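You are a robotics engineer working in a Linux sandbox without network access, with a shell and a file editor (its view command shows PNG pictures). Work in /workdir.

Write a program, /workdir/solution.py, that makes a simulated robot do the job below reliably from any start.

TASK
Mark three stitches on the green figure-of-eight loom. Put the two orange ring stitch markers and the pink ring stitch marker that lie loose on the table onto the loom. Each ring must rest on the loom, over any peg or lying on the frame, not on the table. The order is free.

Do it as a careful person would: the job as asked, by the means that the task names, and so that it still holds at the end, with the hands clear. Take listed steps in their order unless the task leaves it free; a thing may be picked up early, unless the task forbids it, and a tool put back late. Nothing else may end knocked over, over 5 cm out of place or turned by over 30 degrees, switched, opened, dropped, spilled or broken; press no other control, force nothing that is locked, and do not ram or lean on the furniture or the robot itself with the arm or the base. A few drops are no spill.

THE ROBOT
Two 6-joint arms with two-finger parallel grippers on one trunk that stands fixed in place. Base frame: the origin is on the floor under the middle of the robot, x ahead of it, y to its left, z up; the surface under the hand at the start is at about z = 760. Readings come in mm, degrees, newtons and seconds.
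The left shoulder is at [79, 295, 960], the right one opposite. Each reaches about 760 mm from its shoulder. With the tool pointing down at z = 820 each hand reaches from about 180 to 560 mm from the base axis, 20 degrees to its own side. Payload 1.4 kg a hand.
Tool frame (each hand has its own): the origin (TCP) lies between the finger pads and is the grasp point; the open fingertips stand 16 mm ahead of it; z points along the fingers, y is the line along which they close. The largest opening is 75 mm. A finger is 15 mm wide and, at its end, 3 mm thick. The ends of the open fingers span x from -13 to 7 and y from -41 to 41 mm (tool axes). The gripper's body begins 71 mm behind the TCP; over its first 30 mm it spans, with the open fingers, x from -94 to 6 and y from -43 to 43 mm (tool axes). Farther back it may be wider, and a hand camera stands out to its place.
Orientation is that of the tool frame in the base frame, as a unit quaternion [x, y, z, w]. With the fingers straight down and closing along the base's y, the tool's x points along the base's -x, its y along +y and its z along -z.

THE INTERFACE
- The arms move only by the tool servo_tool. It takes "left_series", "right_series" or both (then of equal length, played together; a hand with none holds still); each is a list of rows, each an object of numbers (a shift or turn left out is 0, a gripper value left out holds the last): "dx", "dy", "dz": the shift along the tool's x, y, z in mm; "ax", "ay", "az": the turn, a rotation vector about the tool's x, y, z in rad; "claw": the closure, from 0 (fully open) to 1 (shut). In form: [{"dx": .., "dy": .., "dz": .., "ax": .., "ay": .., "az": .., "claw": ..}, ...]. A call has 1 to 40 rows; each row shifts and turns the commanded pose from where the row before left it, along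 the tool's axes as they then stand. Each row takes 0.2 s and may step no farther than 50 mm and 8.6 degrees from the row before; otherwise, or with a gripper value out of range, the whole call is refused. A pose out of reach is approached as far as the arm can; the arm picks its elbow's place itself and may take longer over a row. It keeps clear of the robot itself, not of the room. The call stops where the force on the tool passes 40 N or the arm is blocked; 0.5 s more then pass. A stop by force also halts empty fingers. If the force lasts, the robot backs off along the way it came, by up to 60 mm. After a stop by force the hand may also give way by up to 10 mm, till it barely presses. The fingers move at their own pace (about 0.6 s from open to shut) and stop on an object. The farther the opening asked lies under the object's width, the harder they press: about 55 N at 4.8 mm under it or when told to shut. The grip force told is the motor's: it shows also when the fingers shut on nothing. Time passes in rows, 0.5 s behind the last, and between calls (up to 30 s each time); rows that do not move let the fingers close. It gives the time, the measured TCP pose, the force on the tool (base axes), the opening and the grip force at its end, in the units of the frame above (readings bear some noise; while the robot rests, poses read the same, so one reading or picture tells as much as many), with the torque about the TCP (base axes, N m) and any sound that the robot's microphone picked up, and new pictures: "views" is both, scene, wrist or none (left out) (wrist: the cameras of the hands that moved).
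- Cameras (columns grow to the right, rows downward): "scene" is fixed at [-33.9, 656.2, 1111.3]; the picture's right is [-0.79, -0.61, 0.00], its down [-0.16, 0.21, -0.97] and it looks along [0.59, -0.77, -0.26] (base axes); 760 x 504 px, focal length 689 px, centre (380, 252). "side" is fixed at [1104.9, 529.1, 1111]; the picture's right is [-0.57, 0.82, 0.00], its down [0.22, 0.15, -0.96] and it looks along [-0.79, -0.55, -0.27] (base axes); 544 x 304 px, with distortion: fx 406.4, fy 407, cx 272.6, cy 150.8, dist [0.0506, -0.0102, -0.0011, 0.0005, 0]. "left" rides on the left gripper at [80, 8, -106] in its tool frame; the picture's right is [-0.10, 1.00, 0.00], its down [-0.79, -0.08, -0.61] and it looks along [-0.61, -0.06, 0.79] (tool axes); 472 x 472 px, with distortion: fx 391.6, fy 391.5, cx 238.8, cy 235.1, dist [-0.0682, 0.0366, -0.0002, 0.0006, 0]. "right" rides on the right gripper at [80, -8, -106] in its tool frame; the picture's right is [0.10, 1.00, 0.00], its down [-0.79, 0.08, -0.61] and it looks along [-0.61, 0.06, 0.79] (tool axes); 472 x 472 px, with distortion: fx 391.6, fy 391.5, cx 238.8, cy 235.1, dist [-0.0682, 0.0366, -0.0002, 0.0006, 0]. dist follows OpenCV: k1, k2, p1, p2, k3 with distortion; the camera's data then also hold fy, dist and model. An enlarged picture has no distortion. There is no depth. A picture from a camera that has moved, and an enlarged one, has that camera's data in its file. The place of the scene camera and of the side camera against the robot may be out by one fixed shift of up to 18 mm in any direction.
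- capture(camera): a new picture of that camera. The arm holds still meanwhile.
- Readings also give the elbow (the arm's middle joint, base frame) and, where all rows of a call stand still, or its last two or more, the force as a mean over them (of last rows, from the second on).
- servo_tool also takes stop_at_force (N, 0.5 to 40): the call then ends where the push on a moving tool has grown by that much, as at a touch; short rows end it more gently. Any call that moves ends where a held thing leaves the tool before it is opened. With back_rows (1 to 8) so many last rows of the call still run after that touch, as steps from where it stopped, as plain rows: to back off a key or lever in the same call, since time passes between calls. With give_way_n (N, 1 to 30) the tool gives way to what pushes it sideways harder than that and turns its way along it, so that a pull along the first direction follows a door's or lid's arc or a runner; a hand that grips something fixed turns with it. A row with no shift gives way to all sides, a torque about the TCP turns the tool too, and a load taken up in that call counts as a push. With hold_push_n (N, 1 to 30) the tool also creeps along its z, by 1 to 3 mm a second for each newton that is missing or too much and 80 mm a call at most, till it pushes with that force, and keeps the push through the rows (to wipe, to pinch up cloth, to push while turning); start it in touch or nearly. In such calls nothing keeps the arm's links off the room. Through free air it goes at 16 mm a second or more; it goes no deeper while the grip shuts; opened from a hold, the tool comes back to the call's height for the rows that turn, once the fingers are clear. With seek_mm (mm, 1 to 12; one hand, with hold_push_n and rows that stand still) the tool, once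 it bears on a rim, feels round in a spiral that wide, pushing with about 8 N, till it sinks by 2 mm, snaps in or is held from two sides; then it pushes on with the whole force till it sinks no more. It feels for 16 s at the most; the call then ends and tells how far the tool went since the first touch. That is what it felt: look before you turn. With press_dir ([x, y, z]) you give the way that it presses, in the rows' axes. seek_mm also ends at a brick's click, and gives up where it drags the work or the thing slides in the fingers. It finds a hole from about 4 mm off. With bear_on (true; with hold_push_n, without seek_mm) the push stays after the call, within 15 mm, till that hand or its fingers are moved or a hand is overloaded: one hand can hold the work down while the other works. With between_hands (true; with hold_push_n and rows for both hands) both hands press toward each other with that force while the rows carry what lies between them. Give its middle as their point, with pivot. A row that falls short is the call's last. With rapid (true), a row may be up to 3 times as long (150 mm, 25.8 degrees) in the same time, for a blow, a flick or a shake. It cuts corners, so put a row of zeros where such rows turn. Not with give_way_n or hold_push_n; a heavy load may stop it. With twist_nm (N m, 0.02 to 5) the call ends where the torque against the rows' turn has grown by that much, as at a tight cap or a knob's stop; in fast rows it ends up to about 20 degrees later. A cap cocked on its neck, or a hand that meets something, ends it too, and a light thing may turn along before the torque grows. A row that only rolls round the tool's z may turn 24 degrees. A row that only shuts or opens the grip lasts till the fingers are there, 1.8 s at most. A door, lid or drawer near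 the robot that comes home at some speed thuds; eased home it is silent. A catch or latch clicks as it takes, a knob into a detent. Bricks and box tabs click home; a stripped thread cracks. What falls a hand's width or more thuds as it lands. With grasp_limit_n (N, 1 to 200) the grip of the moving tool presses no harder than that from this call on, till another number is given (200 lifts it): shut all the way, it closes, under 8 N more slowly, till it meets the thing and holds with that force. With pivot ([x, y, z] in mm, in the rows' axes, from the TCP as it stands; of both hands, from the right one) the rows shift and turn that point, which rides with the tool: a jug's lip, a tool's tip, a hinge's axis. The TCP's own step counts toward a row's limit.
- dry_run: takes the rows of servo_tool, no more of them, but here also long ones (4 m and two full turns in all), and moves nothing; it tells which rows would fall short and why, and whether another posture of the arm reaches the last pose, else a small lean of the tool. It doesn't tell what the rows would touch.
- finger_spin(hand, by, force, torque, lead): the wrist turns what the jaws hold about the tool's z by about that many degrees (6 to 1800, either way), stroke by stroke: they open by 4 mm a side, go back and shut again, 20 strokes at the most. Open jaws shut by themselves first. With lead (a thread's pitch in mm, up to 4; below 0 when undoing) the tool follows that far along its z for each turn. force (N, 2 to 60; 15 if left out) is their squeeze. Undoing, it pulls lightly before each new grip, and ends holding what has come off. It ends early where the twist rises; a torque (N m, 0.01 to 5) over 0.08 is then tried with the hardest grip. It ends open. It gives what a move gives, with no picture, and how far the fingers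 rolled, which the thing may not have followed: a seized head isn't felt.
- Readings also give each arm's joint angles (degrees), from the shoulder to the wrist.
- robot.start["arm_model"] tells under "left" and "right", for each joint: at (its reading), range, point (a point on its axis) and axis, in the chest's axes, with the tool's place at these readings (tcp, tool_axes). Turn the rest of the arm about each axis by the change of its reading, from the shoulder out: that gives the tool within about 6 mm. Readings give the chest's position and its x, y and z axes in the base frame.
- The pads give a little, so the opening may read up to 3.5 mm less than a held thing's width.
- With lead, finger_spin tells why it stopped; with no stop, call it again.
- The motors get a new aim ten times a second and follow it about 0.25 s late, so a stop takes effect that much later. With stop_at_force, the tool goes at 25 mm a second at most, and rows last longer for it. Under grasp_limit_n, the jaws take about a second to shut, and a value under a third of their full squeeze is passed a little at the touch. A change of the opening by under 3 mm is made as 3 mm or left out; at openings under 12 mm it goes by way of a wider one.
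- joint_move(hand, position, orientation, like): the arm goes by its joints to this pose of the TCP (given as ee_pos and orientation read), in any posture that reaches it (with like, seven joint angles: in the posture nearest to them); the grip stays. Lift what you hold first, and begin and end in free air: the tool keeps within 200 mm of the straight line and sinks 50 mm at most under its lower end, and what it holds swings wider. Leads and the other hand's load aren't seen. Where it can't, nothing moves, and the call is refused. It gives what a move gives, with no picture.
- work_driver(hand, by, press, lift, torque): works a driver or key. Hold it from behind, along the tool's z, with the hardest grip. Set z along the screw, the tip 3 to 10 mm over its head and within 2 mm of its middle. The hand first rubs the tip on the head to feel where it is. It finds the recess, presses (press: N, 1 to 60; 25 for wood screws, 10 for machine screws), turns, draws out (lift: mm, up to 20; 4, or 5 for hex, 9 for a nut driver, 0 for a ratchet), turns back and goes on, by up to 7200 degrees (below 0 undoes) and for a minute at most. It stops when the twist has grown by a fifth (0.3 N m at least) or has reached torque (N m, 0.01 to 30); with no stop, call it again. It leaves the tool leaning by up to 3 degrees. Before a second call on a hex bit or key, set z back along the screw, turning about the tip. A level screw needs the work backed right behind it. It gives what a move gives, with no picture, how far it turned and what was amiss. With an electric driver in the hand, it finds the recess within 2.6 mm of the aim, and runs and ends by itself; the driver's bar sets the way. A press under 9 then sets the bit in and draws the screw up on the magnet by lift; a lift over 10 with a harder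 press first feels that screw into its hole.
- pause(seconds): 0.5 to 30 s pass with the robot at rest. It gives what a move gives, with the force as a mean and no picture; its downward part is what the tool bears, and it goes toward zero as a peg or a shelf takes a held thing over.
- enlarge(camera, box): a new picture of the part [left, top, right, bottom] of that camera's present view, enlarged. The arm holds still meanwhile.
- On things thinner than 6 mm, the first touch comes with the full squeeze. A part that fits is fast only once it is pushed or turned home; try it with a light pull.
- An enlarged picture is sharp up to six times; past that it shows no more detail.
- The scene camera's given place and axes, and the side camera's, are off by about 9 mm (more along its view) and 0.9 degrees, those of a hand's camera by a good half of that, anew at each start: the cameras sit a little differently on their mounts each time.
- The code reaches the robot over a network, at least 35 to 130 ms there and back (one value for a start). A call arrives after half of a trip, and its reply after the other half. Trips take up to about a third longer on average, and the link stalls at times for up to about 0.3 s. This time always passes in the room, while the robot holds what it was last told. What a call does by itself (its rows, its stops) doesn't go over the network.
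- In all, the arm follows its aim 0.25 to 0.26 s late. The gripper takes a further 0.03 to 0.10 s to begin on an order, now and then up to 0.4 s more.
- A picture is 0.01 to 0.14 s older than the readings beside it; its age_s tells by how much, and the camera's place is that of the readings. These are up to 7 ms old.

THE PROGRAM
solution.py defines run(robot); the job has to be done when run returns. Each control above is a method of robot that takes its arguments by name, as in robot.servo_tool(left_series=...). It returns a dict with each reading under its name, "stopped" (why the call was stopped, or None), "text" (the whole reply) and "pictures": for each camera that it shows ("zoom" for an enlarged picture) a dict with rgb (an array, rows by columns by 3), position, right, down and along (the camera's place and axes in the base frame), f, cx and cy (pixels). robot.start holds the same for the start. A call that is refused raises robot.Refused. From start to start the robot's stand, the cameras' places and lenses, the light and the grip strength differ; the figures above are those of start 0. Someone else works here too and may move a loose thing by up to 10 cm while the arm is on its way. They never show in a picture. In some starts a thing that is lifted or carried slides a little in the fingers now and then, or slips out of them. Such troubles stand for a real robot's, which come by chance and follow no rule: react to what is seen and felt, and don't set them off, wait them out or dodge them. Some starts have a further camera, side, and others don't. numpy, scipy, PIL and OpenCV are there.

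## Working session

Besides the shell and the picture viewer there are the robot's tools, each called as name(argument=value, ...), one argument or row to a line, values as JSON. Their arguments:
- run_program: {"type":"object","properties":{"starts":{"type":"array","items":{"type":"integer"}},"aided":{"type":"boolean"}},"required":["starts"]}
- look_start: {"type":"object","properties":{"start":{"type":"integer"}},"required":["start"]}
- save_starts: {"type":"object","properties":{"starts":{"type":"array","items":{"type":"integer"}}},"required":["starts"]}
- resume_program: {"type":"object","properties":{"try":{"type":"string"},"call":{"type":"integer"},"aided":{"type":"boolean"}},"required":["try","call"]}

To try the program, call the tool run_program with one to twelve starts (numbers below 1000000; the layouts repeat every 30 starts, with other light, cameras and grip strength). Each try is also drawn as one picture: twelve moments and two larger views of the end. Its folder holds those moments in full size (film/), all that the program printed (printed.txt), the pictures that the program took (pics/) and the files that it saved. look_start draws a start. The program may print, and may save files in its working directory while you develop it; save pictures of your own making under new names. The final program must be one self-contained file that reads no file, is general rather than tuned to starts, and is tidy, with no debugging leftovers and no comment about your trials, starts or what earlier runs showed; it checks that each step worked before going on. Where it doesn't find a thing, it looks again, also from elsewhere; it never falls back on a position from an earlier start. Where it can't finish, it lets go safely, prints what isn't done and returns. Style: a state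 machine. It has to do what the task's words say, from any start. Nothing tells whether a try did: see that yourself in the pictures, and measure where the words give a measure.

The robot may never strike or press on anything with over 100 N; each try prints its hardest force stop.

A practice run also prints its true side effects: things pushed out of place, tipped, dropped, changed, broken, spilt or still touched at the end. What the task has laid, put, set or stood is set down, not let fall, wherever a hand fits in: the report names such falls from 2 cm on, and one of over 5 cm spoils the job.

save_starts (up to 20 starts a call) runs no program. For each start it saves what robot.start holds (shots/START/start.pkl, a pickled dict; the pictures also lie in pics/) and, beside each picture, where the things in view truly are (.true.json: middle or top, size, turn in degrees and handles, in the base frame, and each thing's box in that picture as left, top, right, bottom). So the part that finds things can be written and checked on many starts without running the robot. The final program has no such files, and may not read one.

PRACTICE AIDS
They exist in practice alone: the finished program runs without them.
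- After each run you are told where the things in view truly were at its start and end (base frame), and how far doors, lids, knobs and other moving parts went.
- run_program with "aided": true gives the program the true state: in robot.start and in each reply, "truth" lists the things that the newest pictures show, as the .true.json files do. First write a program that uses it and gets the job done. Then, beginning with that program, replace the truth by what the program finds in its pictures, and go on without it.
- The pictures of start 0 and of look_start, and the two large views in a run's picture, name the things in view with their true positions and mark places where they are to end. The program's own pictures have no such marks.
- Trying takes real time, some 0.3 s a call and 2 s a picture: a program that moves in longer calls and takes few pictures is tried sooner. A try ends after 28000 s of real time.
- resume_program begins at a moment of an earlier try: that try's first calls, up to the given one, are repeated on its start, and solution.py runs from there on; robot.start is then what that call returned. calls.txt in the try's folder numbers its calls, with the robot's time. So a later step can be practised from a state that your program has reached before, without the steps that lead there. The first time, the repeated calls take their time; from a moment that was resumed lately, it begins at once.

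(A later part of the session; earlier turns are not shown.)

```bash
        """Corrects the leads by what the joints fell short of their goal."""
        self.moves_learnt += 1
        gain = max(0.3, 1 / (self.moves_learnt + 0.5))
        gross = abs(shortfall) > 0.025
        self.command = self.command - shortfall * gross
        for row, sign in enumerate((-1, 1)):
            self.lead[row] += gain * shortfall * ~gross * np.where(way == sign, 1.0, 0.5 * abs(way))

    def rise(self, height):
        if self.tip[2] < self.table + height - 4:
            self.move(at_height(self.tip, self.table + height))

    def park(self):
        outward = np.sign(self.chain.base[1])
        self.rise(HOVER_Z)
        self.move(at_height(self.chain.base + [210, 80 * outward, 0], self.table + 200), 0.3 * outward)

    def grip(self, gap):
        row = {"claw": 1 - gap / OPEN_GAP}
        self.read(self.robot.servo_tool(**{self.side + "_series": [row]}, grasp_limit_n=GRIP_N))

    @property
    def holds(self):
        return abs(self.gap - 2 * (RING_R + TUBE_R)) < 2.5

    # -- looking with it

    def view(self, picture):
        return View(picture, self.tip + self.axes @ (self.camera_place - TIP), self.axes @ self.camera_axes)

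    def capture(self):
        return self.robot.capture(camera=self.side)["pictures"][self.side]

    def enlarge(self, pixel, size):
        half = int(np.clip(size, 80, 300) / 2)
        x, y = np.clip(np.round(pixel), half, np.array(self.lens["rgb"].shape[1::-1]) - half).astype(int).tolist()
        return self.robot.enlarge(camera=self.side, box=[x - half, y - half, x + half, y + half])["pictures"]["zoom"]

    def close_up(self, point, width):
        """An enlarged view, at least that wide, around the point."""
        camera = self.view(self.lens)
        return self.view(self.enlarge(camera.project(point), width * camera.scale(point)))

    def look_at(self, focus, height, yaw=None):
        """Brings the focus into the free part of the picture, just ahead of the fingertips."""
        yaw = self.yaw if yaw is None else yaw
        for ahead in (0.48, 0.75):
            for heading in yaw + np.radians(sorted(range(-165, 181, 15), key=abs)):
                behind = self.camera_place[0] - ahead * (height + TIP[2] - self.camera_place[2])
                place = focus - down(heading)[:, 0] * behind
                if self.reaches(place, heading, height):
                    self.rise(HOVER_Z)
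                    return self.move(at_height(place, self.table + height), heading)
        return False

    def calibrate(self):
        """Finds the camera's true place against the fingertips, which it sees at several openings."""
        camera, rays, corners = View(self.lens, self.camera_place, self.camera_axes), [], []
        for gap in (24, 50, OPEN_GAP):
            self.grip(gap)
            for sign in (-1, 1):
                corners.append(TIP + [6, sign * self.gap / 2, 0])
                view = View(self.enlarge(camera.project(corners[-1]), 80), camera.position, camera.axes)
                rays.append(view.rays(find_fingertip(view, sign, self.gap)))
        rays, corners = np.array(rays), np.array(corners)

        def miss(change, used=slice(None)):
            rolled = rays[used] @ turn(camera.axes[:, 2] * change[3]).T
            return np.cross(rolled, corners[used] - camera.position - change[:3])

        for left_out in [None, *range(len(rays))]:
            used = np.arange(len(rays)) != left_out
            change = least_squares(lambda x: miss(x, used).ravel(), np.zeros(4)).x
            if np.linalg.norm(miss(change, used), axis=1).max() < 0.35 and abs(change[:3]).max() < 12:
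                self.camera_place = camera.position + change[:3]
                self.camera_axes = turn(camera.axes[:, 2] * change[3]) @ camera.axes
                self.calibrated = True
                return

    def find_ring(self, guess, slack):
        """The resting ring near the guess, or None. One that lies flat on the table also levels the hand."""
        view = self.close_up(guess, 2 * slack + 20)
        ring = ring_near(view, guess, slack, 22)
        if ring is None:
            return None
        flat = ring.cover > 0.8 and max(ring.green_inside, ring.green_around) < 0.1 and ring.tilt < 0.17
        if flat and view.slant(ring.centre) > 0.2:
            centre, normal = self.axes.T @ (ring.centre - self.tip), self.axes.T @ ring.normal
            correction = np.cross(ring.normal, UP) * (0.6 if self.levelled else 1.0)
            self.lean = self.lean + turn(-self.chain.axes[0] * self.joints[0]) @ correction
            self.tip, self.axes, _ = self.pose(self.joints)
            ring.centre, ring.normal = self.tip + self.axes @ centre, self.axes @ normal
            self.table = ring.centre[2] - TUBE_R
            self.levelled = True
        return ring

    def held_ring(self, view=None):
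        """The ring between the fingers, or None."""
        if not self.holds:
            return None
        normals = [turn(self.axes[:, 1] * angle) @ UP for angle in (0.0, 0.4, -0.4, 0.9)]
        return ring_near(view or self.close_up(self.tip, 30), self.tip + UP, 8, 8, normals)


# ---------------------------------------------------------------- the job

class Job:
    """The state machine: each state does one step, checks it and returns the next state."""

    def __init__(self, robot):
        self.robot = robot
        self.hand, self.idle = Hand(robot, "left"), Hand(robot, "right")
        self.loom = np.empty((0, 3))    # where green was seen
        self.hints = []                 # where rings were seen last
        self.viewpoints = []            # what this round of looking has still to visit
        self.loose, self.placed = [], []
        self.pegs, self.mapped = [], []
        self.ring = self.peg = self.pick_yaw = self.pick_gap = None
        self.picks = self.hand_changes = self.mishaps = 0

    def run(self):
        state = self.prepare
        while state:
            try:
                state = state()
            except (OutOfReach, self.robot.Refused) as error:
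                print(f"{state.__name__} failed: {error!r}")
                self.mishaps += 1
                if state == self.finish:
                    return
                state = self.recover if self.mishaps < 8 else self.finish

    @property
    def missing(self):
        return WANTED - Counter(ring.colour for ring in self.placed)

    def note_loom(self, view):
        points = grid(at_height(view.on_plane(view.size / 2, self.hand.table), self.hand.table + RAIL_Z), 400, 5.0)
        green = ndimage.binary_opening(view.green_at(points), np.ones((2, 2)))
        if green.any():
            self.loom = points[green]

    def on_loom(self, ring):
        raised = ring.centre[2] - self.hand.table > RAIL_Z / 2
        return ring.green_inside > (0.5 if raised and ring.tilt < 0.6 else 0.93)

    # -- finding things

    def prepare(self):
        """Gets a first idea from the start pictures and chooses the hand that is nearer to the rings."""
        for name in ("scene", "left", "right"):
            view = View(self.robot.start["pictures"][name])
            self.note_loom(view)
            if name != "scene":
                centre = view.on_plane(view.size / 2, TABLE_Z + TUBE_R)
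                self.hints += list(ring_spots(view, centre, 320, least=0.035)[:3])
        if self.hints and len(self.loom):
            focus = np.median(self.hints, 0)
            if apart(self.idle.chain.base, focus) < apart(self.hand.chain.base, focus):
                self.hand, self.idle = self.idle, self.hand
        self.idle.park()
        return self.begin_round

    def begin_round(self):
        """Lays out a round of looking: first where rings were seen, then ever farther around."""
        known = self.hints or list(self.loom) or [self.hand.tip]
        middle = at_height(np.mean(known, 0), self.hand.table)
        around = grid(middle, 360, 90).reshape(-1, 3)
        around = around[(around[:, 0] > 200) & (apart(around, middle) > 0)]
        self.viewpoints = [middle, *self.hints, *around[np.argsort(apart(around, middle))]]
        self.loose, self.placed = [], []
        return self.survey

    def survey(self):
        """Looks from one viewpoint after the other until every ring is accounted for."""
        hand, seen = self.hand, self.loose + self.placed
        if len(seen) >= WANTED.total() or not self.viewpoints:
            self.hints = [ring.centre for ring in seen] or self.hints
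            print(f"{len(self.placed)} on the loom, {len(self.loose)} loose")
            return self.plan if self.missing else self.finish
        focus = self.viewpoints.pop(0)
        if any(apart(ring.centre, focus) < 10 for ring in seen) or not hand.look_at(focus, SURVEY_Z):
            return self.survey
        if not hand.calibrated:
            hand.calibrate()
        elif hand.gap < OPEN_GAP - 5:
            hand.grip(OPEN_GAP)
        if hand.calibrated:
            self.take_stock(at_height(focus, hand.table + TUBE_R))
        return self.survey

    def take_stock(self, focus):
        hand, picture = self.hand, self.hand.capture()
        view = hand.view(picture)
        guesses = [*ring_spots(view, focus, 170)[:6], *(hint for hint in self.hints if view.sees(hint, 15))]
        for pixel, z in [(view.project(guess), guess[2] - hand.table) for guess in guesses]:
            seen = self.loose + self.placed
            guess = hand.view(picture).on_plane(pixel, hand.table + z)
            if len(seen) >= WANTED.total() or any(apart(ring.centre, guess) < 10 for ring in seen):
                continue
            ring = hand.find_ring(guess, 9)
            if ring is None or any(apart(other.centre, ring.centre) < 10 for other in seen):
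                continue
            nearby = grid(at_height(ring.centre, hand.table + 2), 50, 1.5)
            ring.obstacles = nearby[hand.view(picture).green_at(nearby)] - ring.centre
            (self.placed if self.on_loom(ring) else self.loose).append(ring)
        self.note_loom(hand.view(picture))

    def map_pegs(self):
        """Finds the free pegs in the nearest part of the loom that has not been searched yet."""
        hand, places = self.hand, self.loom
        for done in self.mapped:
            places = places[apart(places, done) > 55]
        if len(places) == 0 or len(self.mapped) >= 6:
            return self.change_hand
        focus = places[apart(places, np.mean(self.hints, 0)).argmin()]
        self.mapped.append(focus)
        if not hand.look_at(focus, MAP_Z):
            return self.map_pegs
        wide, z = hand.view(hand.capture()), hand.table + HEAD_Z
        green, found = is_green(wide.smooth()), []
        for y in (90, 200, 310):
            for x in (71, 181, 291, 401):
                if green[y - 55:y + 55, x - 55:x + 55].mean() > 0.12 and apart(wide.on_plane([x, y], z), focus) < 100:
                    found += find_heads(hand.view(hand.enlarge([x, y], 140)), z)
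        heads = []
        for candidate in sorted(found, key=lambda row: -row[3]):
            if all(apart(head, candidate[:3]) > 13.5 for head in heads):
                heads.append(candidate[:3])
        for peg in pegs_among(np.array(heads)):
            foot = wide.green_at(circle(at_height(peg.head, hand.table + RAIL_Z + 1), 3.6))
            if foot.mean() > 0.85 and hand.reaches(peg.head, peg.yaw, RAIL_Z, CARRY_Z):
                self.pegs.append(peg)
        print(f"{len(heads)} peg heads seen, {len(self.pegs)} ways onto a free peg")
        return self.plan

    # -- deciding

    def plan(self):
        """Chooses the next ring, the peg for it and the way to hold it."""
        rings = [ring for ring in self.loose if self.missing[ring.colour]]
        if self.picks >= MAX_PICKS:
            return self.finish
        if not rings:
            return self.change_hand
        for self.ring in sorted(rings, key=lambda ring: apart(ring.centre, self.hand.tip)):
            self.peg = min(self.pegs, key=self.peg_cost, default=None)
            if self.peg is None or self.peg_cost(self.peg) == np.inf:
                return self.map_pegs
            if self.choose_grasp(least=1.0 if self.hand_changes == 0 else 0.0):
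                return self.approach
        return self.change_hand

    def peg_cost(self, peg):
        """Near pegs are best, in the row that faces the ring, with no marker beside them."""
        marker = min((apart(ring.centre, peg.head) for ring in self.placed), default=np.inf)
        if marker < 11:
            return np.inf
        side = down(peg.yaw)[:, 1]
        behind_a_row = (peg.others @ side * np.sign((self.ring.centre - peg.head) @ side) > 20).any()
        return (apart(peg.head, self.ring.centre) + 60 * behind_a_row + 40 * (marker < 25)
                + 20 * abs(wrap(peg.yaw - self.hand.yaw)))

    def choose_grasp(self, least):
        """Sets the heading and opening that keep the fingers off the loom and the other rings."""
        ring = self.ring
        rings = np.array([point for other in self.loose if other is not ring
                          for point in circle(other.centre, RING_R + TUBE_R)])
        options = []
        for gap in (24, 19):
            for change in np.radians(np.arange(-170, 181, 10)):
                yaw = self.peg.yaw + change
                room = min(clearance(ring.obstacles, np.zeros(3), yaw, 36, gap / 2, gap / 2 + 5),
                           clearance(rings, ring.centre, yaw, 8, gap / 2, gap / 2 + 4))
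                if room >= least:
                    options.append((max(0, 7 - room) + abs(change) + (gap < 24), yaw, gap))
        for _, self.pick_yaw, self.pick_gap in sorted(options):
            if self.hand.reaches(ring.centre, self.pick_yaw, 0, HOVER_Z):
                return True
        return False

    def change_hand(self):
        """Hands the work over to the other arm, when this one can't see or reach what is left."""
        self.hand_changes += 1
        if self.hand_changes > 2:
            return self.finish
        self.hand.park()
        self.hand, self.idle = self.idle, self.hand
        self.pegs, self.mapped = [], []
        print(f"changing to the {self.hand.side} hand")
        return self.begin_round

    # -- picking a ring up

    def approach(self):
        """Comes down over the ring in steps, each steered by a new look at it."""
        hand, centre = self.hand, self.ring.centre
        self.picks += 1
        hand.grip(self.pick_gap)
        hand.move(at_height(centre, hand.table + HOVER_Z), self.pick_yaw)
        heights, slack = [20, 9, 3], 14
        for _ in range(9):
            ring = hand.find_ring(centre, slack)
            if ring is None or apart(ring.centre, self.ring.centre) > 15:
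                print("the ring is no longer where it was")
                return self.recover
            centre, slack = ring.centre, 7
            height = hand.tip[2] - hand.table
            if height > 25 or apart(centre, hand.tip) < (2.0 if height < 6 else 3.0):
                if not heights:
                    self.ring.centre = centre
                    return self.grasp
                height = heights.pop(0)
            hand.move(at_height(centre, hand.table + max(height - 1, 3)), self.pick_yaw)
        return self.recover

    def grasp(self):
        """Sets the fingertips down on the table on both sides of the ring and closes them."""
        hand, centre = self.hand, self.ring.centre
        for depth in (4, 7):
            hand.move(at_height(centre, hand.table - depth), self.pick_yaw, pressing=True)
            ring = hand.find_ring(centre, 7)
            if ring is None or apart(ring.centre, hand.tip) > 4.5:
                return self.recover
            centre = ring.centre
            if hand.tip[2] - hand.table < 0.4:
                break
        hand.grip(0)
        if not hand.holds:
            print(f"missed the ring: the fingers are {hand.gap} mm apart")
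            return self.recover
        return self.lift

    def lift(self):
        self.hand.move(at_height(self.hand.tip, self.hand.table + CARRY_Z), self.pick_yaw)
        return self.unfit(self.hand.held_ring()) or self.carry

    def unfit(self, held):
        """The state that deals with a ring that is lost or askew in the fingers, else None."""
        if held is None and not self.hand.holds:
            print("the ring has left the fingers")
            return self.recover
        if held is None or held.tilt > 0.45:
            print("the ring sits askew in the fingers")
            return self.put_back
        return None

    # -- putting it on its peg

    def carry(self):
        hand = self.hand
        hand.move(at_height(self.peg.head, hand.table + CARRY_Z), self.peg.yaw)
        return self.thread if hand.holds else self.unfit(None)

    def thread(self):
        """Lowers the ring over the peg's head and down its shaft, steered by both in one picture."""
        hand, peg, slack = self.hand, self.peg, 8.0
        peg.head = at_height(peg.head, hand.table + HEAD_Z)
        seat = RAIL_Z + TUBE_R + 1 - HEAD_Z
        for _ in range(20):
            view = hand.close_up(hand.tip + 2 * hand.axes[:, 0], 46)
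            held = hand.held_ring(view)
            if self.unfit(held):
                return self.unfit(held)
            head = track_peg(view, peg, slack)
            height = held.centre[2] - peg.head[2]
            if head is None and height > 0:
                print("the peg is not where it was")
                self.pegs, self.mapped = [], []
                return self.put_back
            if head is not None:
                peg.head, slack = head, 4.0
            miss = apart(held.centre, peg.head)
            if height < seat + 2.5:
                return self.release if miss < RING_R else self.put_back
            if height > 7:
                goal = max(height - 4, 5.0)
            elif height > 2.5 and miss > 1.3:
                goal = 5.0 if miss < 3 else 8.0
            else:
                goal = max(height - (5 if height > -3 else 8), seat - 0.5)
            hand.move(hand.tip + peg.head + goal * UP - held.centre, peg.yaw)
        return self.put_back

    def release(self):
        hand = self.hand
        hand.grip(RELEASE_GAP)
        self.hints = [hint for hint in self.hints if apart(hint, self.ring.centre) > 12]
        self.hints.append(at_height(self.peg.head, hand.table + RAIL_Z + TUBE_R))
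        self.hand_changes = 0
        hand.rise(HOVER_Z)
        print(f"{self.ring.colour} ring set down over a peg")
        return self.begin_round

    # -- when something has gone wrong, and the end

    def put_back(self):
        """Lays the ring back where it came from, which also levels it."""
        hand = self.hand
        hand.rise(CARRY_Z)
        hand.move(at_height(self.ring.centre, hand.table + CARRY_Z), self.pick_yaw)
        hand.move(at_height(self.ring.centre, hand.table + 6), self.pick_yaw)
        hand.move(at_height(self.ring.centre, hand.table - 3), self.pick_yaw, pressing=True)
        hand.grip(self.pick_gap)
        return self.recover

    def recover(self):
        """Empties the hand, draws it straight up and looks at everything anew."""
        hand = self.hand
        if hand.holds:
            return self.put_back
        if hand.gap < 15:
            hand.grip(RELEASE_GAP)
        hand.rise(HOVER_Z)
        return self.begin_round

    def finish(self):
        if self.missing:
            print("not done: " + " and ".join(f"{count} {colour}" for colour, count in self.missing.items())
                  + " ring marker(s) not on the loom")
        else:
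            print("done: all three ring markers rest on the loom")
        if self.hand.holds:
            self.put_back()
        self.hand.park()
        return None


def run(robot):
    Job(robot).run()
EOF
cat > dev/dbg.py <<'EOF'


# ======================= development wrapper (not part of the final program)
import pickle as _pk, traceback as _tb
np.set_printoptions(precision=2, suppress=True, linewidth=220)
_L = dict(pics=[], moves=[], fits=[], tracks=[], calls=[]); _F = open('trace.txt', 'w'); _S = dict(truth=None, t=0)
_print = print
def _t(*a): _print(*a, file=_F, flush=True)
def print(*a): _print(*a); _t('>>', *a)
def _rings(tr): return [t['centre'] + [t.get('tilt')] for t in tr or [] if t['name'].startswith('ring') and t['centre'][1] > -220]
class _R:
    def __init__(s, r): s.r = r; s.start = r.start; s.Refused = r.Refused; s.n = 0
    def __getattr__(s, k):
        def f(**kw):
            rep = getattr(s.r, k)(**kw); s.n += 1
            if 't' in rep: _S['t'] = rep['t']; _S['rep'] = rep
            if rep.get('stopped'): _t('   STOPPED', rep['stopped'], '|', rep['text'][:600].replace('\n', ' ; '))
            if k in ('capture', 'enlarge'):
                h = _S['job'].hand; pic = dict(list(rep['pictures'].values())[0])
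                ok, pic['jpg'] = cv2.imencode('.png', pic.pop('rgb'))
                v = h.view(h.lens)
                _L['pics'].append(dict(pic=pic, state=_S['state'], pos=v.position, axes=v.axes, tip=h.tip.copy(), tool=h.axes.copy(), table=h.table, gap=h.gap, call=s.n, truth=rep.get('truth')))
                _S['truth'] = rep.get('truth')
            return rep
        return f
def _wrap(obj, name, after):
    f = obj[name] if isinstance(obj, dict) else getattr(obj, name)
    def g(*a, **k):
        r = f(*a, **k); after(r, *a, **k); return r
    if isinstance(obj, dict): obj[name] = g
    else: setattr(obj, name, g)
def _mv(r, h, tip, yaw=None, pressing=False):
    rep = _S['rep']
    _t(f"   move t={_S['t']} {h.side[0]} to {tip} yaw {np.degrees(h.yaw):.0f} err {h.tip - tip} tilt {np.degrees(h.axes[:2, 2])} F {rep[h.side + '_force']} gap {h.gap}", '' if r else 'STOP')
    _L['moves'].append(dict(side=h.side, tip=tip, got=h.tip.copy(), q=h.joints.copy(), cmd=h.command.copy(), lead=h.lead.copy(), pressing=pressing, state=_S['state']))
def _rn(r, view, guess, slack, *a, **k):
    h = _S['job'].hand; i = len(_L['pics']) - 1
    if r is None: _t(f"   #{i} no ring near {guess}", _rings(_S['truth'])); return
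    _t(f"   #{i} ring {r.centre} rel {h.axes.T @ (r.centre - h.tip)} n {np.degrees(h.axes.T @ r.normal)[:2]} cover {r.cover:.2f} {r.colour} green {r.green_inside:.2f} {r.green_around:.2f}",
       min(_rings(_S['truth']), key=lambda c: np.linalg.norm(c[:3] - r.centre), default=''))
def _tp(r, view, peg, slack):
    _L['tracks'].append(dict(i=len(_L['pics']) - 1, head=peg.head.copy(), others=peg.others, got=r, slack=slack))
    _t("      peg", r, 'shift', None if r is None else r - peg.head, 'rel', None if r is None else _S['job'].hand.axes.T @ (r - _S['job'].hand.tip))
_wrap(Hand, 'move', _mv); _wrap(globals(), 'ring_near', _rn); _wrap(globals(), 'track_peg', _tp)
_wrap(Hand, 'grip', lambda r, h, gap: _t(f"   grip {gap} -> {h.gap} {_S['rep'][h.side + '_grasp_force']}"))
_wrap(Hand, 'calibrate', lambda r, h: _t('   calibrated', h.calibrated, h.camera_place))
_wrap(globals(), 'pegs_among', lambda r, heads: (_L.setdefault('maps', []).append((len(_L['pics']), heads)), _t('   heads', heads[:, :2].round().tolist() if len(heads) else [], 'pegs', [(p.head[:2].round().tolist(), round(np.degrees(p.yaw))) for p in r])))
def _state(name):
    f = getattr(Job, name)
    def g(self):
        _S['state'] = name; _t(f"{name} call {self.robot.n} table {self.hand.table:.1f} lean {np.degrees(self.hand.lean)}"); return f(self)
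    g.__name__ = name; setattr(Job, name, g)
for _n in 'prepare begin_round survey map_pegs plan change_hand approach grasp lift carry thread release put_back recover finish'.split():
    if hasattr(Job, _n): _state(_n)
def run(robot):
    job = _S['job'] = Job(_R(robot))
    try:
        _hook(job) if '_hook' in globals() else None
        job.run()
    except Exception:
        print(_tb.format_exc())
    _pk.dump(_L, open('log.pkl', 'wb'))
    _print('calls', job.robot.n, 'pics', len(_L['pics']), 't', _S['t'])
EOF
cat > build.sh <<'EOF'
#!/bin/sh
cat /workdir/src/main.py /workdir/dev/dbg.py "$@" > /workdir/solution.py
EOF
chmod +x build.sh; ./build.sh
cat > dev/t1.py <<'EOF'
import sys,pickle,time;sys.path.insert(0,'/workdir/src')
from main import *
np.set_printoptions(precision=2,suppress=True,linewidth=200)
class R:
    Refused=RuntimeError
for s in range(0,30):
    r=R();r.start=pickle.load(open(f'/workdir/shots/{s}/start.pkl','rb'))
    j=Job(r);Hand.park=lambda h:None
    t=time.time();j.prepare();print(s,j.hand.side,np.round(j.hints)[:,:2].tolist(),len(j.loom),round(time.time()-t,1))
for h in (j.hand,j.idle):
    t=time.time()
    print(h.side,[y for y in range(-180,180,15) if h.reaches(np.array([380,-64,0]),np.radians(y),10,43)],time.time()-t)
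    o=np.sign(h.chain.base[1]);print(np.degrees(h.posture(at_height(h.chain.base+[210,80*o,0],960),0.3*o)))
EOF
python dev/t1.py
```

```text
0 left [[384.0, 80.0], [354.0, 47.0], [415.0, 114.0], [372.0, 54.0], [406.0, 86.0], [440.0, 119.0]] 1608 0.4
1 left [[390.0, 11.0], [423.0, 42.0], [357.0, -20.0], [355.0, -37.0], [386.0, -7.0], [416.0, 22.0]] 1403 0.3
2 left [[404.0, 9.0], [438.0, 40.0], [396.0, 10.0], [426.0, 42.0], [456.0, 74.0]] 1367 0.3
3 left [[357.0, 54.0], [390.0, 83.0], [424.0, 112.0], [373.0, 61.0], [408.0, 92.0], [444.0, 124.0]] 1465 0.3
4 left [[371.0, -50.0], [403.0, -16.0], [434.0, 18.0], [349.0, -15.0], [381.0, 16.0], [412.0, 46.0]] 1319 0.3
5 left [[405.0, 26.0], [437.0, 59.0], [469.0, 92.0], [401.0, 19.0], [433.0, 50.0]] 1872 0.4
6 left [[363.0, 44.0], [395.0, 77.0], [427.0, 110.0], [358.0, 62.0], [393.0, 95.0], [427.0, 127.0]] 1653 0.3
7 left [[382.0, -31.0], [413.0, 3.0], [445.0, 37.0], [365.0, -25.0], [398.0, 6.0]] 1234 0.3
8 left [[384.0, 8.0], [417.0, 39.0], [396.0, 45.0], [428.0, 80.0], [460.0, 116.0]] 1167 0.3
9 left [[353.0, 48.0], [385.0, 80.0], [416.0, 112.0], [371.0, 76.0], [409.0, 109.0], [448.0, 143.0]] 1207 0.3
10 left [[361.0, -37.0], [392.0, -4.0], [423.0, 28.0], [370.0, -7.0], [406.0, 24.0], [442.0, 55.0]] 1394 0.3
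11 left [[391.0, -2.0], [424.0, 28.0], [457.0, 57.0], [389.0, 14.0]] 1538 0.3
12 left [[357.0, 65.0], [390.0, 94.0], [424.0, 122.0], [377.0, 65.0], [413.0, 95.0], [449.0, 126.0]] 1280 0.3
13 left [[362.0, -35.0], [394.0, -3.0], [427.0, 29.0], [352.0, -14.0], [383.0, 19.0], [415.0, 51.0]] 1126 0.3
14 left [[400.0, 13.0], [430.0, 46.0], [460.0, 79.0], [394.0, 18.0], [424.0, 52.0], [454.0, 86.0]] 1277 0.3
15 left [[382.0, 81.0], [416.0, 111.0], [349.0, 50.0], [362.0, 75.0], [393.0, 111.0], [425.0, 147.0]] 1560 0.3
16 left [[384.0, 17.0], [416.0, 48.0], [352.0, -13.0], [348.0, -27.0], [377.0, 3.0], [406.0, 34.0]] 1078 0.3
17 left [[383.0, 19.0], [414.0, 51.0], [396.0, 30.0], [430.0, 63.0], [464.0, 96.0]] 1274 0.3
18 left [[346.0, 46.0], [381.0, 75.0], [415.0, 104.0], [358.0, 65.0], [390.0, 100.0]] 1247 0.3
19 left [[341.0, -23.0], [373.0, 7.0], [407.0, 36.0], [364.0, 11.0], [400.0, 46.0], [438.0, 83.0]] 1592 0.3
20 left [[425.0, 49.0], [456.0, 80.0], [384.0, 16.0], [414.0, 50.0], [444.0, 83.0]] 1157 0.3
21 left [[350.0, 54.0], [383.0, 85.0], [417.0, 115.0], [346.0, 43.0], [375.0, 75.0], [403.0, 106.0]] 1344 0.3
22 left [[357.0, -19.0], [390.0, 13.0], [422.0, 45.0], [372.0, -11.0], [404.0, 23.0], [437.0, 57.0]] 1476 0.3
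23 left [[411.0, 43.0], [382.0, 8.0], [439.0, 77.0], [406.0, 51.0], [443.0, 88.0], [480.0, 125.0]] 1159 0.3
24 left [[346.0, -12.0], [379.0, 17.0], [413.0, 47.0], [361.0, -8.0], [395.0, 23.0]] 1773 0.3
25 left [[376.0, 12.0], [408.0, 42.0], [440.0, 73.0]] 984 0.4
26 left [[362.0, -32.0], [394.0, 1.0], [426.0, 34.0], [355.0, -0.0]] 1163 0.4
27 left [[409.0, 5.0], [444.0, 37.0], [479.0, 69.0], [380.0, 2.0], [409.0, 33.0], [438.0, 63.0]] 1229 0.4
28 left [[390.0, -4.0], [424.0, 28.0], [457.0, 59.0], [397.0, 9.0], [430.0, 40.0], [463.0, 70.0]] 1471 0.4
29 left [[366.0, 23.0], [398.0, 54.0], [430.0, 84.0], [397.0, 31.0], [431.0, 65.0], [466.0, 99.0]] 1414 0.4
left [-165, -150, -135, -120, -105, 0, 15, 30, 45, 60] 0.03973746299743652
[-20.25  -0.75 106.26  74.49  90.    -3.06]
right [-75, -60, -45, -30, -15, 0, 15, 30, 45, 60, 75, 90, 105, 120, 135, 150] 0.037230491638183594
[-20.24  -0.75 106.26  74.5   90.    -3.06]
```

run_program(
  starts=[1],
  aided=true,
)

```text
start 1: the program ran to its end; ended at 312 s after 283 calls; force stops 0; side effects: loom was pushed out of place; ring stitch marker was let fall 4 cm into its place; picture: runs/011_start1/film.png
truly, at the start (base frame, mm): ring stitch marker middle [421.0, 46.0, 761.0], turned -135.0 degrees; serpentine knitting loom middle [491.0, -64.0, 777.0], turned -155.0 degrees; ring stitch marker middle [357.0, -18.0, 761.0], turned -135.0 degrees; ring stitch marker middle [389.0, 14.0, 761.0], turned -135.0 degrees; coil stitch marker middle [392.0, -51.0, 772.0], turned -155.0 degrees
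truly, at the end (base frame, mm): ring stitch marker middle [412.0, 25.0, 761.0], turned 117.0 degrees; serpentine knitting loom middle [524.0, 6.0, 777.0], turned -152.0 degrees; ring stitch marker middle [411.0, 4.0, 772.0], turned -142.0 degrees; ring stitch marker middle [399.0, 25.0, 761.0], turned -103.0 degrees; ring stitch marker middle [325.0, -375.0, 761.0], turned -135.0 degrees; coil stitch marker middle [369.0, -345.0, 761.0], turned -135.0 degrees; oval stitch marker middle [369.0, -345.0, 761.0], turned -138.0 degrees; knitted swatch middle [305.0, -535.0, 765.0], its own corners [[298.0, -394.0, 765.0], [168.0, -528.0, 765.0], [309.0, -666.0, 765.0], [439.0, -533.0, 765.0]], 100% lying open; lamp remote middle [545.0, -549.0, 766.0], turned -154.0 degrees; yarn scale middle [152.0, -696.0, 769.0], turned -135.0 degrees; coil stitch marker middle [424.0, 14.0, 772.0], turned 150.0 degrees
0 on the loom, 3 loose
29 peg heads seen, 7 ways onto a free peg
orange ring set down over a peg
0 on the loom, 3 loose
pink ring set down over a peg
1 on the loom, 2 loose
missed the ring: the fingers are 17.5 mm apart
1 on the loom, 2 loose
missed the ring: the fingers are 16.5 mm apart
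1 on the loom, 2 loose
the peg is not where it was
1 on the loom, 2 loose
24 peg heads seen, 33 ways onto a free peg
changing to the right hand
1 on the loom, 2 loose
31 peg heads seen, 5 ways onto a free peg
missed the ring: the fingers are 0.0 mm apart
1 on the loom, 2 loose
approach failed: OutOfReach()
1 on the loom, 2 loose
approach failed: OutOfReach()
1 on the loom, 2 loose
approach failed: OutOfReach()
1 on the loom, 2 loose
approach failed: OutOfReach()
1 on the loom, 2 loose
approach failed: OutOfReach()
1 on the loom, 2 loose
approach failed: OutOfReach()
1 on the loom, 2 loose
approach failed: OutOfReach()
1 on the loom, 2 loose
approach failed: OutOfReach()
not done: 2 orange ring marker(s) not on the loom
calls 283 pics 150 t 311.8
```

```bash
cd /workdir && cut -c1-230 runs/011_start1/trace.txt | head -130
```

```text
prepare call 0 table 760.0 lean [0. 0. 0.]
   move t=4.4 r to [ 269.86 -379.99  960.  ] yaw -17 err [-2.07 -1.51 -0.7 ] tilt [-0.38 -0.35] F [-3.1, 1.2, -2.3] gap 75.0 
begin_round call 1 table 760.0 lean [0. 0. 0.]
survey call 1 table 760.0 lean [0. 0. 0.]
   move t=7.8 l to [356.44   2.06 865.  ] yaw -1 err [-1.26 -1.13  0.7 ] tilt [-0.08 -0.61] F [-3.8, 3.6, -0.4] gap 75.0 
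   grip 24 -> 24.0 0.0
   grip 50 -> 50.0 0.1
   grip 75.0 -> 75.0 0.0
   calibrated True [  77.38    2.06 -104.09]
   #7 ring [355.75 -26.76 763.48] rel [ -0.14 -28.75 101.13] n [1.11 1.92] cover 1.00 pink green 0.00 0.00 [357.0, -18.0, 761.0, 0]
   #8 ring [419.26  38.98 763.37] rel [-65.34  33.63 101.98] n [1.25 1.67] cover 0.96 orange green 0.00 0.00 [421.0, 46.0, 761.0, 0]
   #9 ring [386.39   7.58 763.4 ] rel [-32.72   2.45 101.54] n [1.49 1.98] cover 1.00 orange green 0.00 0.00 [389.0, 14.0, 761.0, 0]
survey call 15 table 762.6 lean [0.51 2.01 0.  ]
>> 0 on the loom, 3 loose
plan call 15 table 762.6 lean [0.51 2.01 0.  ]
map_pegs call 15 table 762.6 lean [0.51 2.01 0.  ]
   move t=17.3 l to [396.93 -36.57 832.57] yaw 0 err [0.76 1.03 0.12] tilt [-0.    0.17] F [-6.9, 5.9, -0.8] gap 75.0 
   heads [[381.0, -92.0], [366.0, -102.0], [352.0, -113.0], [343.0, -84.0], [429.0, -70.0], [397.0, -85.0], [413.0, -77.0], [358.0, -74.0], [373.0, -65.0], [405.0, -50.0], [389.0, -57.0], [436.0, -55.0], [503.0, -38.0], [506.0, -2
>> 29 peg heads seen, 7 ways onto a free peg
plan call 24 table 762.6 lean [0.51 2.01 0.  ]
approach call 24 table 762.6 lean [0.51 2.01 0.  ]
   grip 24 -> 23.0 0.1
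   move t=26.7 l to [386.02   7.84 812.57] yaw 22 err [-0.01  0.49 -1.1 ] tilt [0.06 0.08] F [4.6, -4.5, 0.4] gap 23.0 
   #18 ring [388.05   8.73 764.  ] rel [-1.97 -0.42 47.47] n [0.21 0.5 ] cover 1.00 orange green 0.00 0.00 [389.0, 14.0, 761.0, 0]
   move t=28.6 l to [387.76   8.94 782.25] yaw 22 err [ 0.53 -0.22  1.16] tilt [-0.03  0.04] F [-0.4, -0.2, 1.7] gap 23.0 
   #19 ring [387.36   8.56 763.05] rel [ 0.91  0.18 20.37] n [-0.18 -0.44] cover 1.00 orange green 0.00 0.00 [389.0, 14.0, 761.0, 0]
   move t=30.4 l to [387.5    8.42 770.07] yaw 21 err [-0.6   0.18 -0.64] tilt [0.02 0.32] F [-0.8, 0.6, 1.7] gap 23.0 
   #20 ring [386.46   6.88 763.34] rel [ 1.05 -1.48  6.08] n [-0.31  0.22] cover 1.00 orange green 0.00 0.00 [389.0, 14.0, 761.0, 0]
   move t=32.1 l to [386.5    6.88 765.38] yaw 22 err [0.44 0.04 0.35] tilt [0.18 0.01] F [0.3, 0.3, 0.8] gap 23.0 
   #21 ring [386.37   6.7  762.94] rel [0.62 0.02 2.79] n [ 0.24 -0.21] cover 1.00 orange green 0.00 0.00 [389.0, 14.0, 761.0, 0]
grasp call 33 table 762.3 lean [0.26 1.98 0.  ]
   move t=33.8 l to [386.31   6.64 758.25] yaw 21 err [-0.16  0.79  3.98] tilt [-0.18  0.1 ] F [-1.1, 2.3, 3.0] gap 23.0 
   #22 ring [386.39   6.61 762.39] rel [ 0.08 -0.85 -0.16] n [0.46 0.14] cover 1.00 orange green 0.00 0.00 [389.0, 14.0, 761.0, 0]
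   move t=35.5 l to [386.34   6.59 754.66] yaw 21 err [-0.14  0.72  7.63] tilt [-0.34  0.01] F [1.7, -0.8, 4.9] gap 23.0 
   #23 ring [386.45   6.49 762.42] rel [ 0.07 -0.85 -0.13] n [0.5  0.13] cover 1.00 orange green 0.00 0.00 [389.0, 14.0, 761.0, 0]
   grip 0 -> 12.5 13.2
lift call 38 table 761.6 lean [-0.01  2.14  0.  ]
   move t=39.3 l to [386.39   6.88 804.62] yaw 21 err [ 0.13 -0.13  0.65] tilt [-0.25 -0.19] F [-0.1, 0.5, -2.4] gap 12.5 
   #24 ring [386.36   6.71 805.43] rel [ 0.17  0.03 -0.16] n [ 0.25 -2.35] cover 0.80 orange green 0.00 0.00 [388.0, 13.0, 802.0, 2]
carry call 40 table 761.6 lean [-0.01  2.14  0.  ]
   move t=41.8 l to [389.14 -56.78 804.62] yaw 22 err [-0.67 -0.1   0.1 ] tilt [-0.07  0.06] F [-4.8, 5.2, 0.6] gap 12.5 
thread call 41 table 761.6 lean [-0.01  2.14  0.  ]
   #25 ring [388.44 -56.89 804.65] rel [ 0.03 -0.    0.07] n [ 0.52 -2.42] cover 0.92 orange green 1.00 0.50 [392.0, -49.0, 801.0, 2]
      peg [389.02 -58.04 793.62] shift [-0.13 -1.26  0.  ] rel [-0.09 -1.3  11.1 ]
   move t=43.6 l to [389.05 -58.02 800.72] yaw 22 err [ 0.21 -0.28 -1.5 ] tilt [-0.11 -0.04] F [-0.6, 0.5, 0.9] gap 12.5 
   #26 ring [389.18 -58.34 799.24] rel [ 0.09 -0.   -0.02] n [ 0.47 -2.23] cover 0.90 orange green 0.99 0.49 [392.0, -51.0, 796.0, 2]
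      peg [389.68 -58.16 793.62] shift [ 0.67 -0.12  0.  ] rel [-0.45 -0.03  5.6 ]
   move t=45.5 l to [389.76 -58.13 794.22] yaw 22 err [1.18 0.43 0.2 ] tilt [ 0.2  -0.06] F [-0.5, -0.7, 0.7] gap 12.5 
   #27 ring [390.7  -57.8  794.71] rel [ 0.26  0.   -0.29] n [ 0.3 -2.2] cover 0.92 orange green 0.98 0.48 [393.0, -51.0, 791.0, 2]
      peg [390.47 -57.63 793.62] shift [0.79 0.54 0.  ] rel [0.41 0.24 0.8 ]
   move t=47.3 l to [390.71 -57.54 789.42] yaw 21 err [-1.6   1.45 -0.69] tilt [-0.27  0.38] F [-3.9, 3.1, 1.0] gap 12.5 
   #28 ring [389.18 -56.12 788.6 ] rel [-0.04 -0.05  0.13] n [ 1.36 -1.44] cover 0.78 orange green 0.87 0.50 [391.0, -49.0, 786.0, 3]
      peg [390.12 -57.34 793.62] shift [-0.36  0.29  0.  ] rel [-0.47 -1.5  -4.91]
   move t=49.1 l to [390.06 -57.31 780.73] yaw 22 err [ 0.86 -0.86  1.89] tilt [0.1  0.05] F [0.0, 0.6, 1.8] gap 12.5 
   #29 ring [390.75 -58.24 782.81] rel [ 0.18  0.   -0.19] n [ 0.59 -2.27] cover 0.78 orange green 0.83 0.38 [393.0, -51.0, 779.0, 2]
      peg [390.35 -57.69 793.62] shift [ 0.24 -0.34  0.  ] rel [  0.32   0.66 -11.  ]
   move t=50.8 l to [390.52 -57.62 774.62] yaw 22 err [ 0.79 -0.34  1.9 ] tilt [0.06 0.08] F [1.8, -0.9, 1.5] gap 12.5 
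   #30 ring [390.87 -58.14 777.26] rel [ 0.47  0.   -0.74] n [ 0.05 -2.5 ] cover 0.66 orange green 0.67 0.53 [393.0, -51.0, 774.0, 2]
      peg [390.93 -57.56 793.62] shift [0.58 0.12 0.  ] rel [  0.17   0.53 -17.1 ]
   move t=52.6 l to [391.37 -57.39 772.27] yaw 22 err [ 0.12 -0.4   3.86] tilt [-0.02 -0.  ] F [0.9, -2.4, 3.5] gap 12.5 
   #31 ring [391.14 -57.93 776.73] rel [ 0.38  0.   -0.61] n [-0.   -2.39] cover 0.66 orange green 0.67 0.53 [393.0, -51.0, 773.0, 2]
      peg [391.02 -57.44 793.62] shift [0.08 0.12 0.  ] rel [  0.31   0.5  -17.5 ]
   move t=54.6 l to [391.37 -57.31 772.4 ] yaw 21 err [-0.5  -0.75  2.43] tilt [-0.08 -0.22] F [3.5, -3.8, 4.3] gap 12.5 
   #32 ring [390.29 -58.33 775.96] rel [ 0.65 -0.04 -1.13] n [-1.54  1.24] cover 0.59 orange green 0.41 0.57 [392.0, -51.0, 772.0, 1]
      peg [391.27 -57.43 793.62] shift [0.25 0.01 0.  ] rel [ -0.55   0.38 -18.8 ]
release call 56 table 761.6 lean [-0.01  2.14  0.  ]
   grip 22.0 -> 21.5 0.1
   move t=58.2 l to [389.63 -57.71 811.62] yaw 21 err [-0.28  0.12 -2.19] tilt [-0.13  0.36] F [-0.7, 0.8, -1.3] gap 21.5 
>> orange ring set down over a peg
begin_round call 58 table 761.6 lean [-0.01  2.14  0.  ]
survey call 58 table 761.6 lean [-0.01  2.14  0.  ]
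   move t=60.4 l to [359.49 -25.07 866.62] yaw 21 err [ 0.08  0.29 -0.98] tilt [-0.08  0.07] F [4.0, -4.0, -0.1] gap 21.5 
   grip 75.0 -> 75.0 0.1
   #34 ring [354.74 -23.52 764.53] rel [  2.33   0.53 100.62] n [-0.18  0.13] cover 1.00 pink green 0.00 0.00 [357.0, -18.0, 761.0, 0]
   #35 ring [420.49  39.26 763.59] rel [-81.19  35.1  101.41] n [0.13 0.43] cover 0.96 orange green 0.00 0.00 [421.0, 46.0, 761.0, 0]
   #36 ring [388.62 -56.6  776.48] rel [-16.73 -42.82  88.24] n [-1.11 -0.08] cover 0.80 orange green 0.30 0.71 [392.0, -50.0, 772.0, 0]
survey call 64 table 762.8 lean [0.24 2.16 0.  ]
>> 0 on the loom, 3 loose
plan call 64 table 762.8 lean [0.24 2.16 0.  ]
approach call 64 table 762.8 lean [0.24 2.16 0.  ]
   grip 24 -> 24.0 0.1
   move t=68.0 l to [355.3  -23.37 812.77] yaw 28 err [-0.27  0.26 -1.87] tilt [-0.22 -0.02] F [-1.3, 0.3, 0.7] gap 24.0 
   #37 ring [354.75 -24.16 764.04] rel [ 0.58 -0.86 46.86] n [-0.16  0.68] cover 1.00 pink green 0.00 0.00 [357.0, -18.0, 761.0, 0]
   move t=69.9 l to [354.78 -23.69 781.99] yaw 28 err [-0.67 -0.01 -1.65] tilt [ 0.01 -0.04] F [-0.8, -0.4, 1.3] gap 24.0 
   #38 ring [355.11 -24.37 763.7 ] rel [-0.59 -1.04 16.63] n [ 0.19 -0.31] cover 1.00 pink green 0.00 0.00 [357.0, -18.0, 761.0, 0]
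   move t=71.6 l to [355.1  -24.48 770.91] yaw 27 err [-0.51 -0.26 -1.09] tilt [-0.01  0.18] F [-3.9, 3.5, 1.0] gap 24.0 
   #39 ring [354.09 -25.37 764.17] rel [ 0.74 -0.34  5.65] n [-0.16  0.01] cover 1.00 pink green 0.00 0.00 [357.0, -18.0, 761.0, 0]
   move t=73.3 l to [354.12 -25.39 766.24] yaw 28 err [ 0.63 -0.6  -0.88] tilt [ 0.18 -0.36] F [0.9, 0.2, 2.4] gap 24.0 
   #40 ring [354.42 -25.44 763.53] rel [0.03 0.65 1.83] n [ 0.34 -0.6 ] cover 1.00 pink green 0.00 0.00 [357.0, -18.0, 761.0, 0]
grasp call 73 table 762.8 lean [0.2  2.16 0.  ]
   move t=75.1 l to [354.38 -25.51 758.81] yaw 28 err [ 0.86 -1.06  4.72] tilt [ 0.16 -0.26] F [-4.8, 3.3, 2.8] gap 24.0 
   #41 ring [353.87 -26.   763.62] rel [ 0.94  1.14 -0.1 ] n [ 0.19 -0.2 ] cover 1.00 pink green 0.00 0.00 [357.0, -18.0, 761.0, 0]
   move t=76.8 l to [353.84 -26.   755.84] yaw 28 err [ 1.07 -0.98  7.58] tilt [ 0.03 -0.3 ] F [2.2, -1.9, 4.6] gap 24.0 
   #42 ring [353.54 -26.43 763.53] rel [ 0.95  1.12 -0.12] n [ 0.15 -0.52] cover 1.00 pink green 0.00 0.00 [357.0, -18.0, 761.0, 0]
   grip 0 -> 12.5 12.6
lift call 78 table 762.7 lean [0.04 2.14 0.  ]
   move t=80.6 l to [353.86 -24.99 805.67] yaw 28 err [1.99 0.7  0.56] tilt [0.22 0.02] F [0.3, -0.6, -1.8] gap 12.5 
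   #43 ring [354.71 -24.87 805.88] rel [1.28 0.02 0.35] n [ 0.73 -0.21] cover 0.87 pink green 0.00 0.00 [357.0, -18.0, 803.0, 1]
carry call 80 table 762.7 lean [0.04 2.14 0.  ]
   move t=83.3 l to [372.98 -65.23 805.67] yaw 28 err [-0.86  0.42  0.11] tilt [ 0.1  -0.06] F [-4.2, 5.1, -0.8] gap 12.5 
thread call 81 table 762.7 lean [0.04 2.14 0.  ]
   #44 ring [371.55 -65.1  804.29] rel [0.64 0.01 1.49] n [ 2.23 -0.53] cover 0.68 pink green 0.44 0.47 [375.0, -57.0, 802.0, 1]
      peg [372.04 -67.65 794.67] shift [-0.95 -2.42  0.  ] rel [ 1.4  -2.46 11.11]
   move t=85.2 l to [372.61 -67.36 801.78] yaw 28 err [-0.24  2.    0.6 ] tilt [-0.07  0.14] F [-4.2, 5.8, -0.7] gap 12.5 
   #45 ring [372.06 -65.58 800.58] rel [ 0.38 -0.06  1.79] n [1.96 3.13] cover 0.77 pink green 0.48 0.49 [375.0, -58.0, 799.0, 0]
      peg [372.47 -67.74 794.67] shift [ 0.43 -0.09  0.  ] rel [ 1.02 -2.18  7.7 ]
   move t=87.0 l to [372.78 -67.52 801.46] yaw 28 err [ 1.33 -1.48  0.01] tilt [ 0.06 -0.01] F [-5.0, 5.6, 0.1] gap 12.5 
   #46 ring [373.62 -69.33 799.97] rel [ 0.59 -0.06  1.51] n [1.57 1.22] cover 0.86 pink green 0.71 0.41 [377.0, -61.0, 798.0, 1]
      peg [372.32 -67.74 794.67] shift [-0.15  0.    0.  ] rel [1.   1.95 6.8 ]
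   move t=88.8 l to [372.81 -67.4  801.18] yaw 28 err [ 0.77  0.54 -3.  ] tilt [-0.04  0.1 ] F [4.0, -3.1, -2.0] gap 12.5 
   #47 ring [372.67 -67.39 797.41] rel [ 1.04 -0.04  0.77] n [0.92 0.75] cover 0.78 pink green 0.63 0.38 [375.0, -60.0, 794.0, 0]
      peg [373.86 -66.98 794.67] shift [1.54 0.75 0.  ] rel [-0.19 -0.24  3.51]
   move t=90.6 l to [374.77 -66.46 793.18] yaw 28 err [-0.25  0.96 -1.2 ] tilt [ 0.1  -0.04] F [-0.9, 0.5, 1.7] gap 12.5 
   #48 ring [373.4  -66.11 791.69] rel [ 1.28 -0.01  0.28] n [1.88 0.41] cover 0.68 pink green 0.90 0.40 [375.0, -59.0, 789.0, 1]
      peg [374.45 -66.03 794.67] shift [0.59 0.95 0.  ] rel [ 0.31 -0.44 -2.69]
   move t=92.4 l to [375.57 -65.43 786.98] yaw 28 err [-0.21 -0.72 -0.3 ] tilt [-0.12  0.18] F [-5.0, 4.6, 0.5] gap 12.5 
   #49 ring [374.28 -66.72 786.24] rel [ 1.22 -0.01  0.44] n [ 1.02 -0.06] cover 0.70 pink green 0.94 0.39 [376.0, -60.0, 783.0, 1]
      peg [374.18 -66.17 794.67] shift [-0.27 -0.14  0.  ] rel [ 1.06  0.55 -7.99]
   move t=94.3 l to [375.26 -65.6  778.68] yaw 28 err [-0.55  0.1  -0.7 ] tilt [ 0.08 -0.01] F [-2.2, 1.8, 1.4] gap 12.5 
   #50 ring [373.29 -66.26 778.21] rel [ 1.61 -0.01 -0.23] n [1.11 0.02] cover 0.69 pink green 0.88 0.58 [375.0, -59.0, 775.0, 1]
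      peg [374.22 -66.25 794.67] shift [ 0.03 -0.08  0.  ] rel [  0.77  -0.45 -16.69]
   move t=96.1 l to [375.64 -65.49 773.82] yaw 27 err [ 0.23 -0.61  1.17] tilt [-0.09  0.  ] F [-2.4, 1.5, 1.7] gap 12.5 
   #51 ring [374.59 -66.78 775.14] rel [ 1.45 -0.02 -0.15] n [ 1.25 -1.41] cover 0.62 pink green 0.73 0.53 [377.0, -60.0, 772.0, 1]
      peg [374.13 -66.38 794.67] shift [-0.08 -0.12  0.  ] rel [  1.7    0.56 -19.68]
release call 96 table 762.7 lean [0.04 2.14 0.  ]
   grip 22.0 -> 21.5 0.0
   move t=99.1 l to [376.84 -66.73 812.67] yaw 27 err [-1.65  1.64 -1.08] tilt [-0.36  0.4 ] F [-0.6, 1.0, -1.2] gap 21.5 
>> pink ring set down over a peg
begin_round call 98 table 762.7 lean [0.04 2.14 0.  ]
survey call 98 table 762.7 lean [0.04 2.14 0.  ]
```

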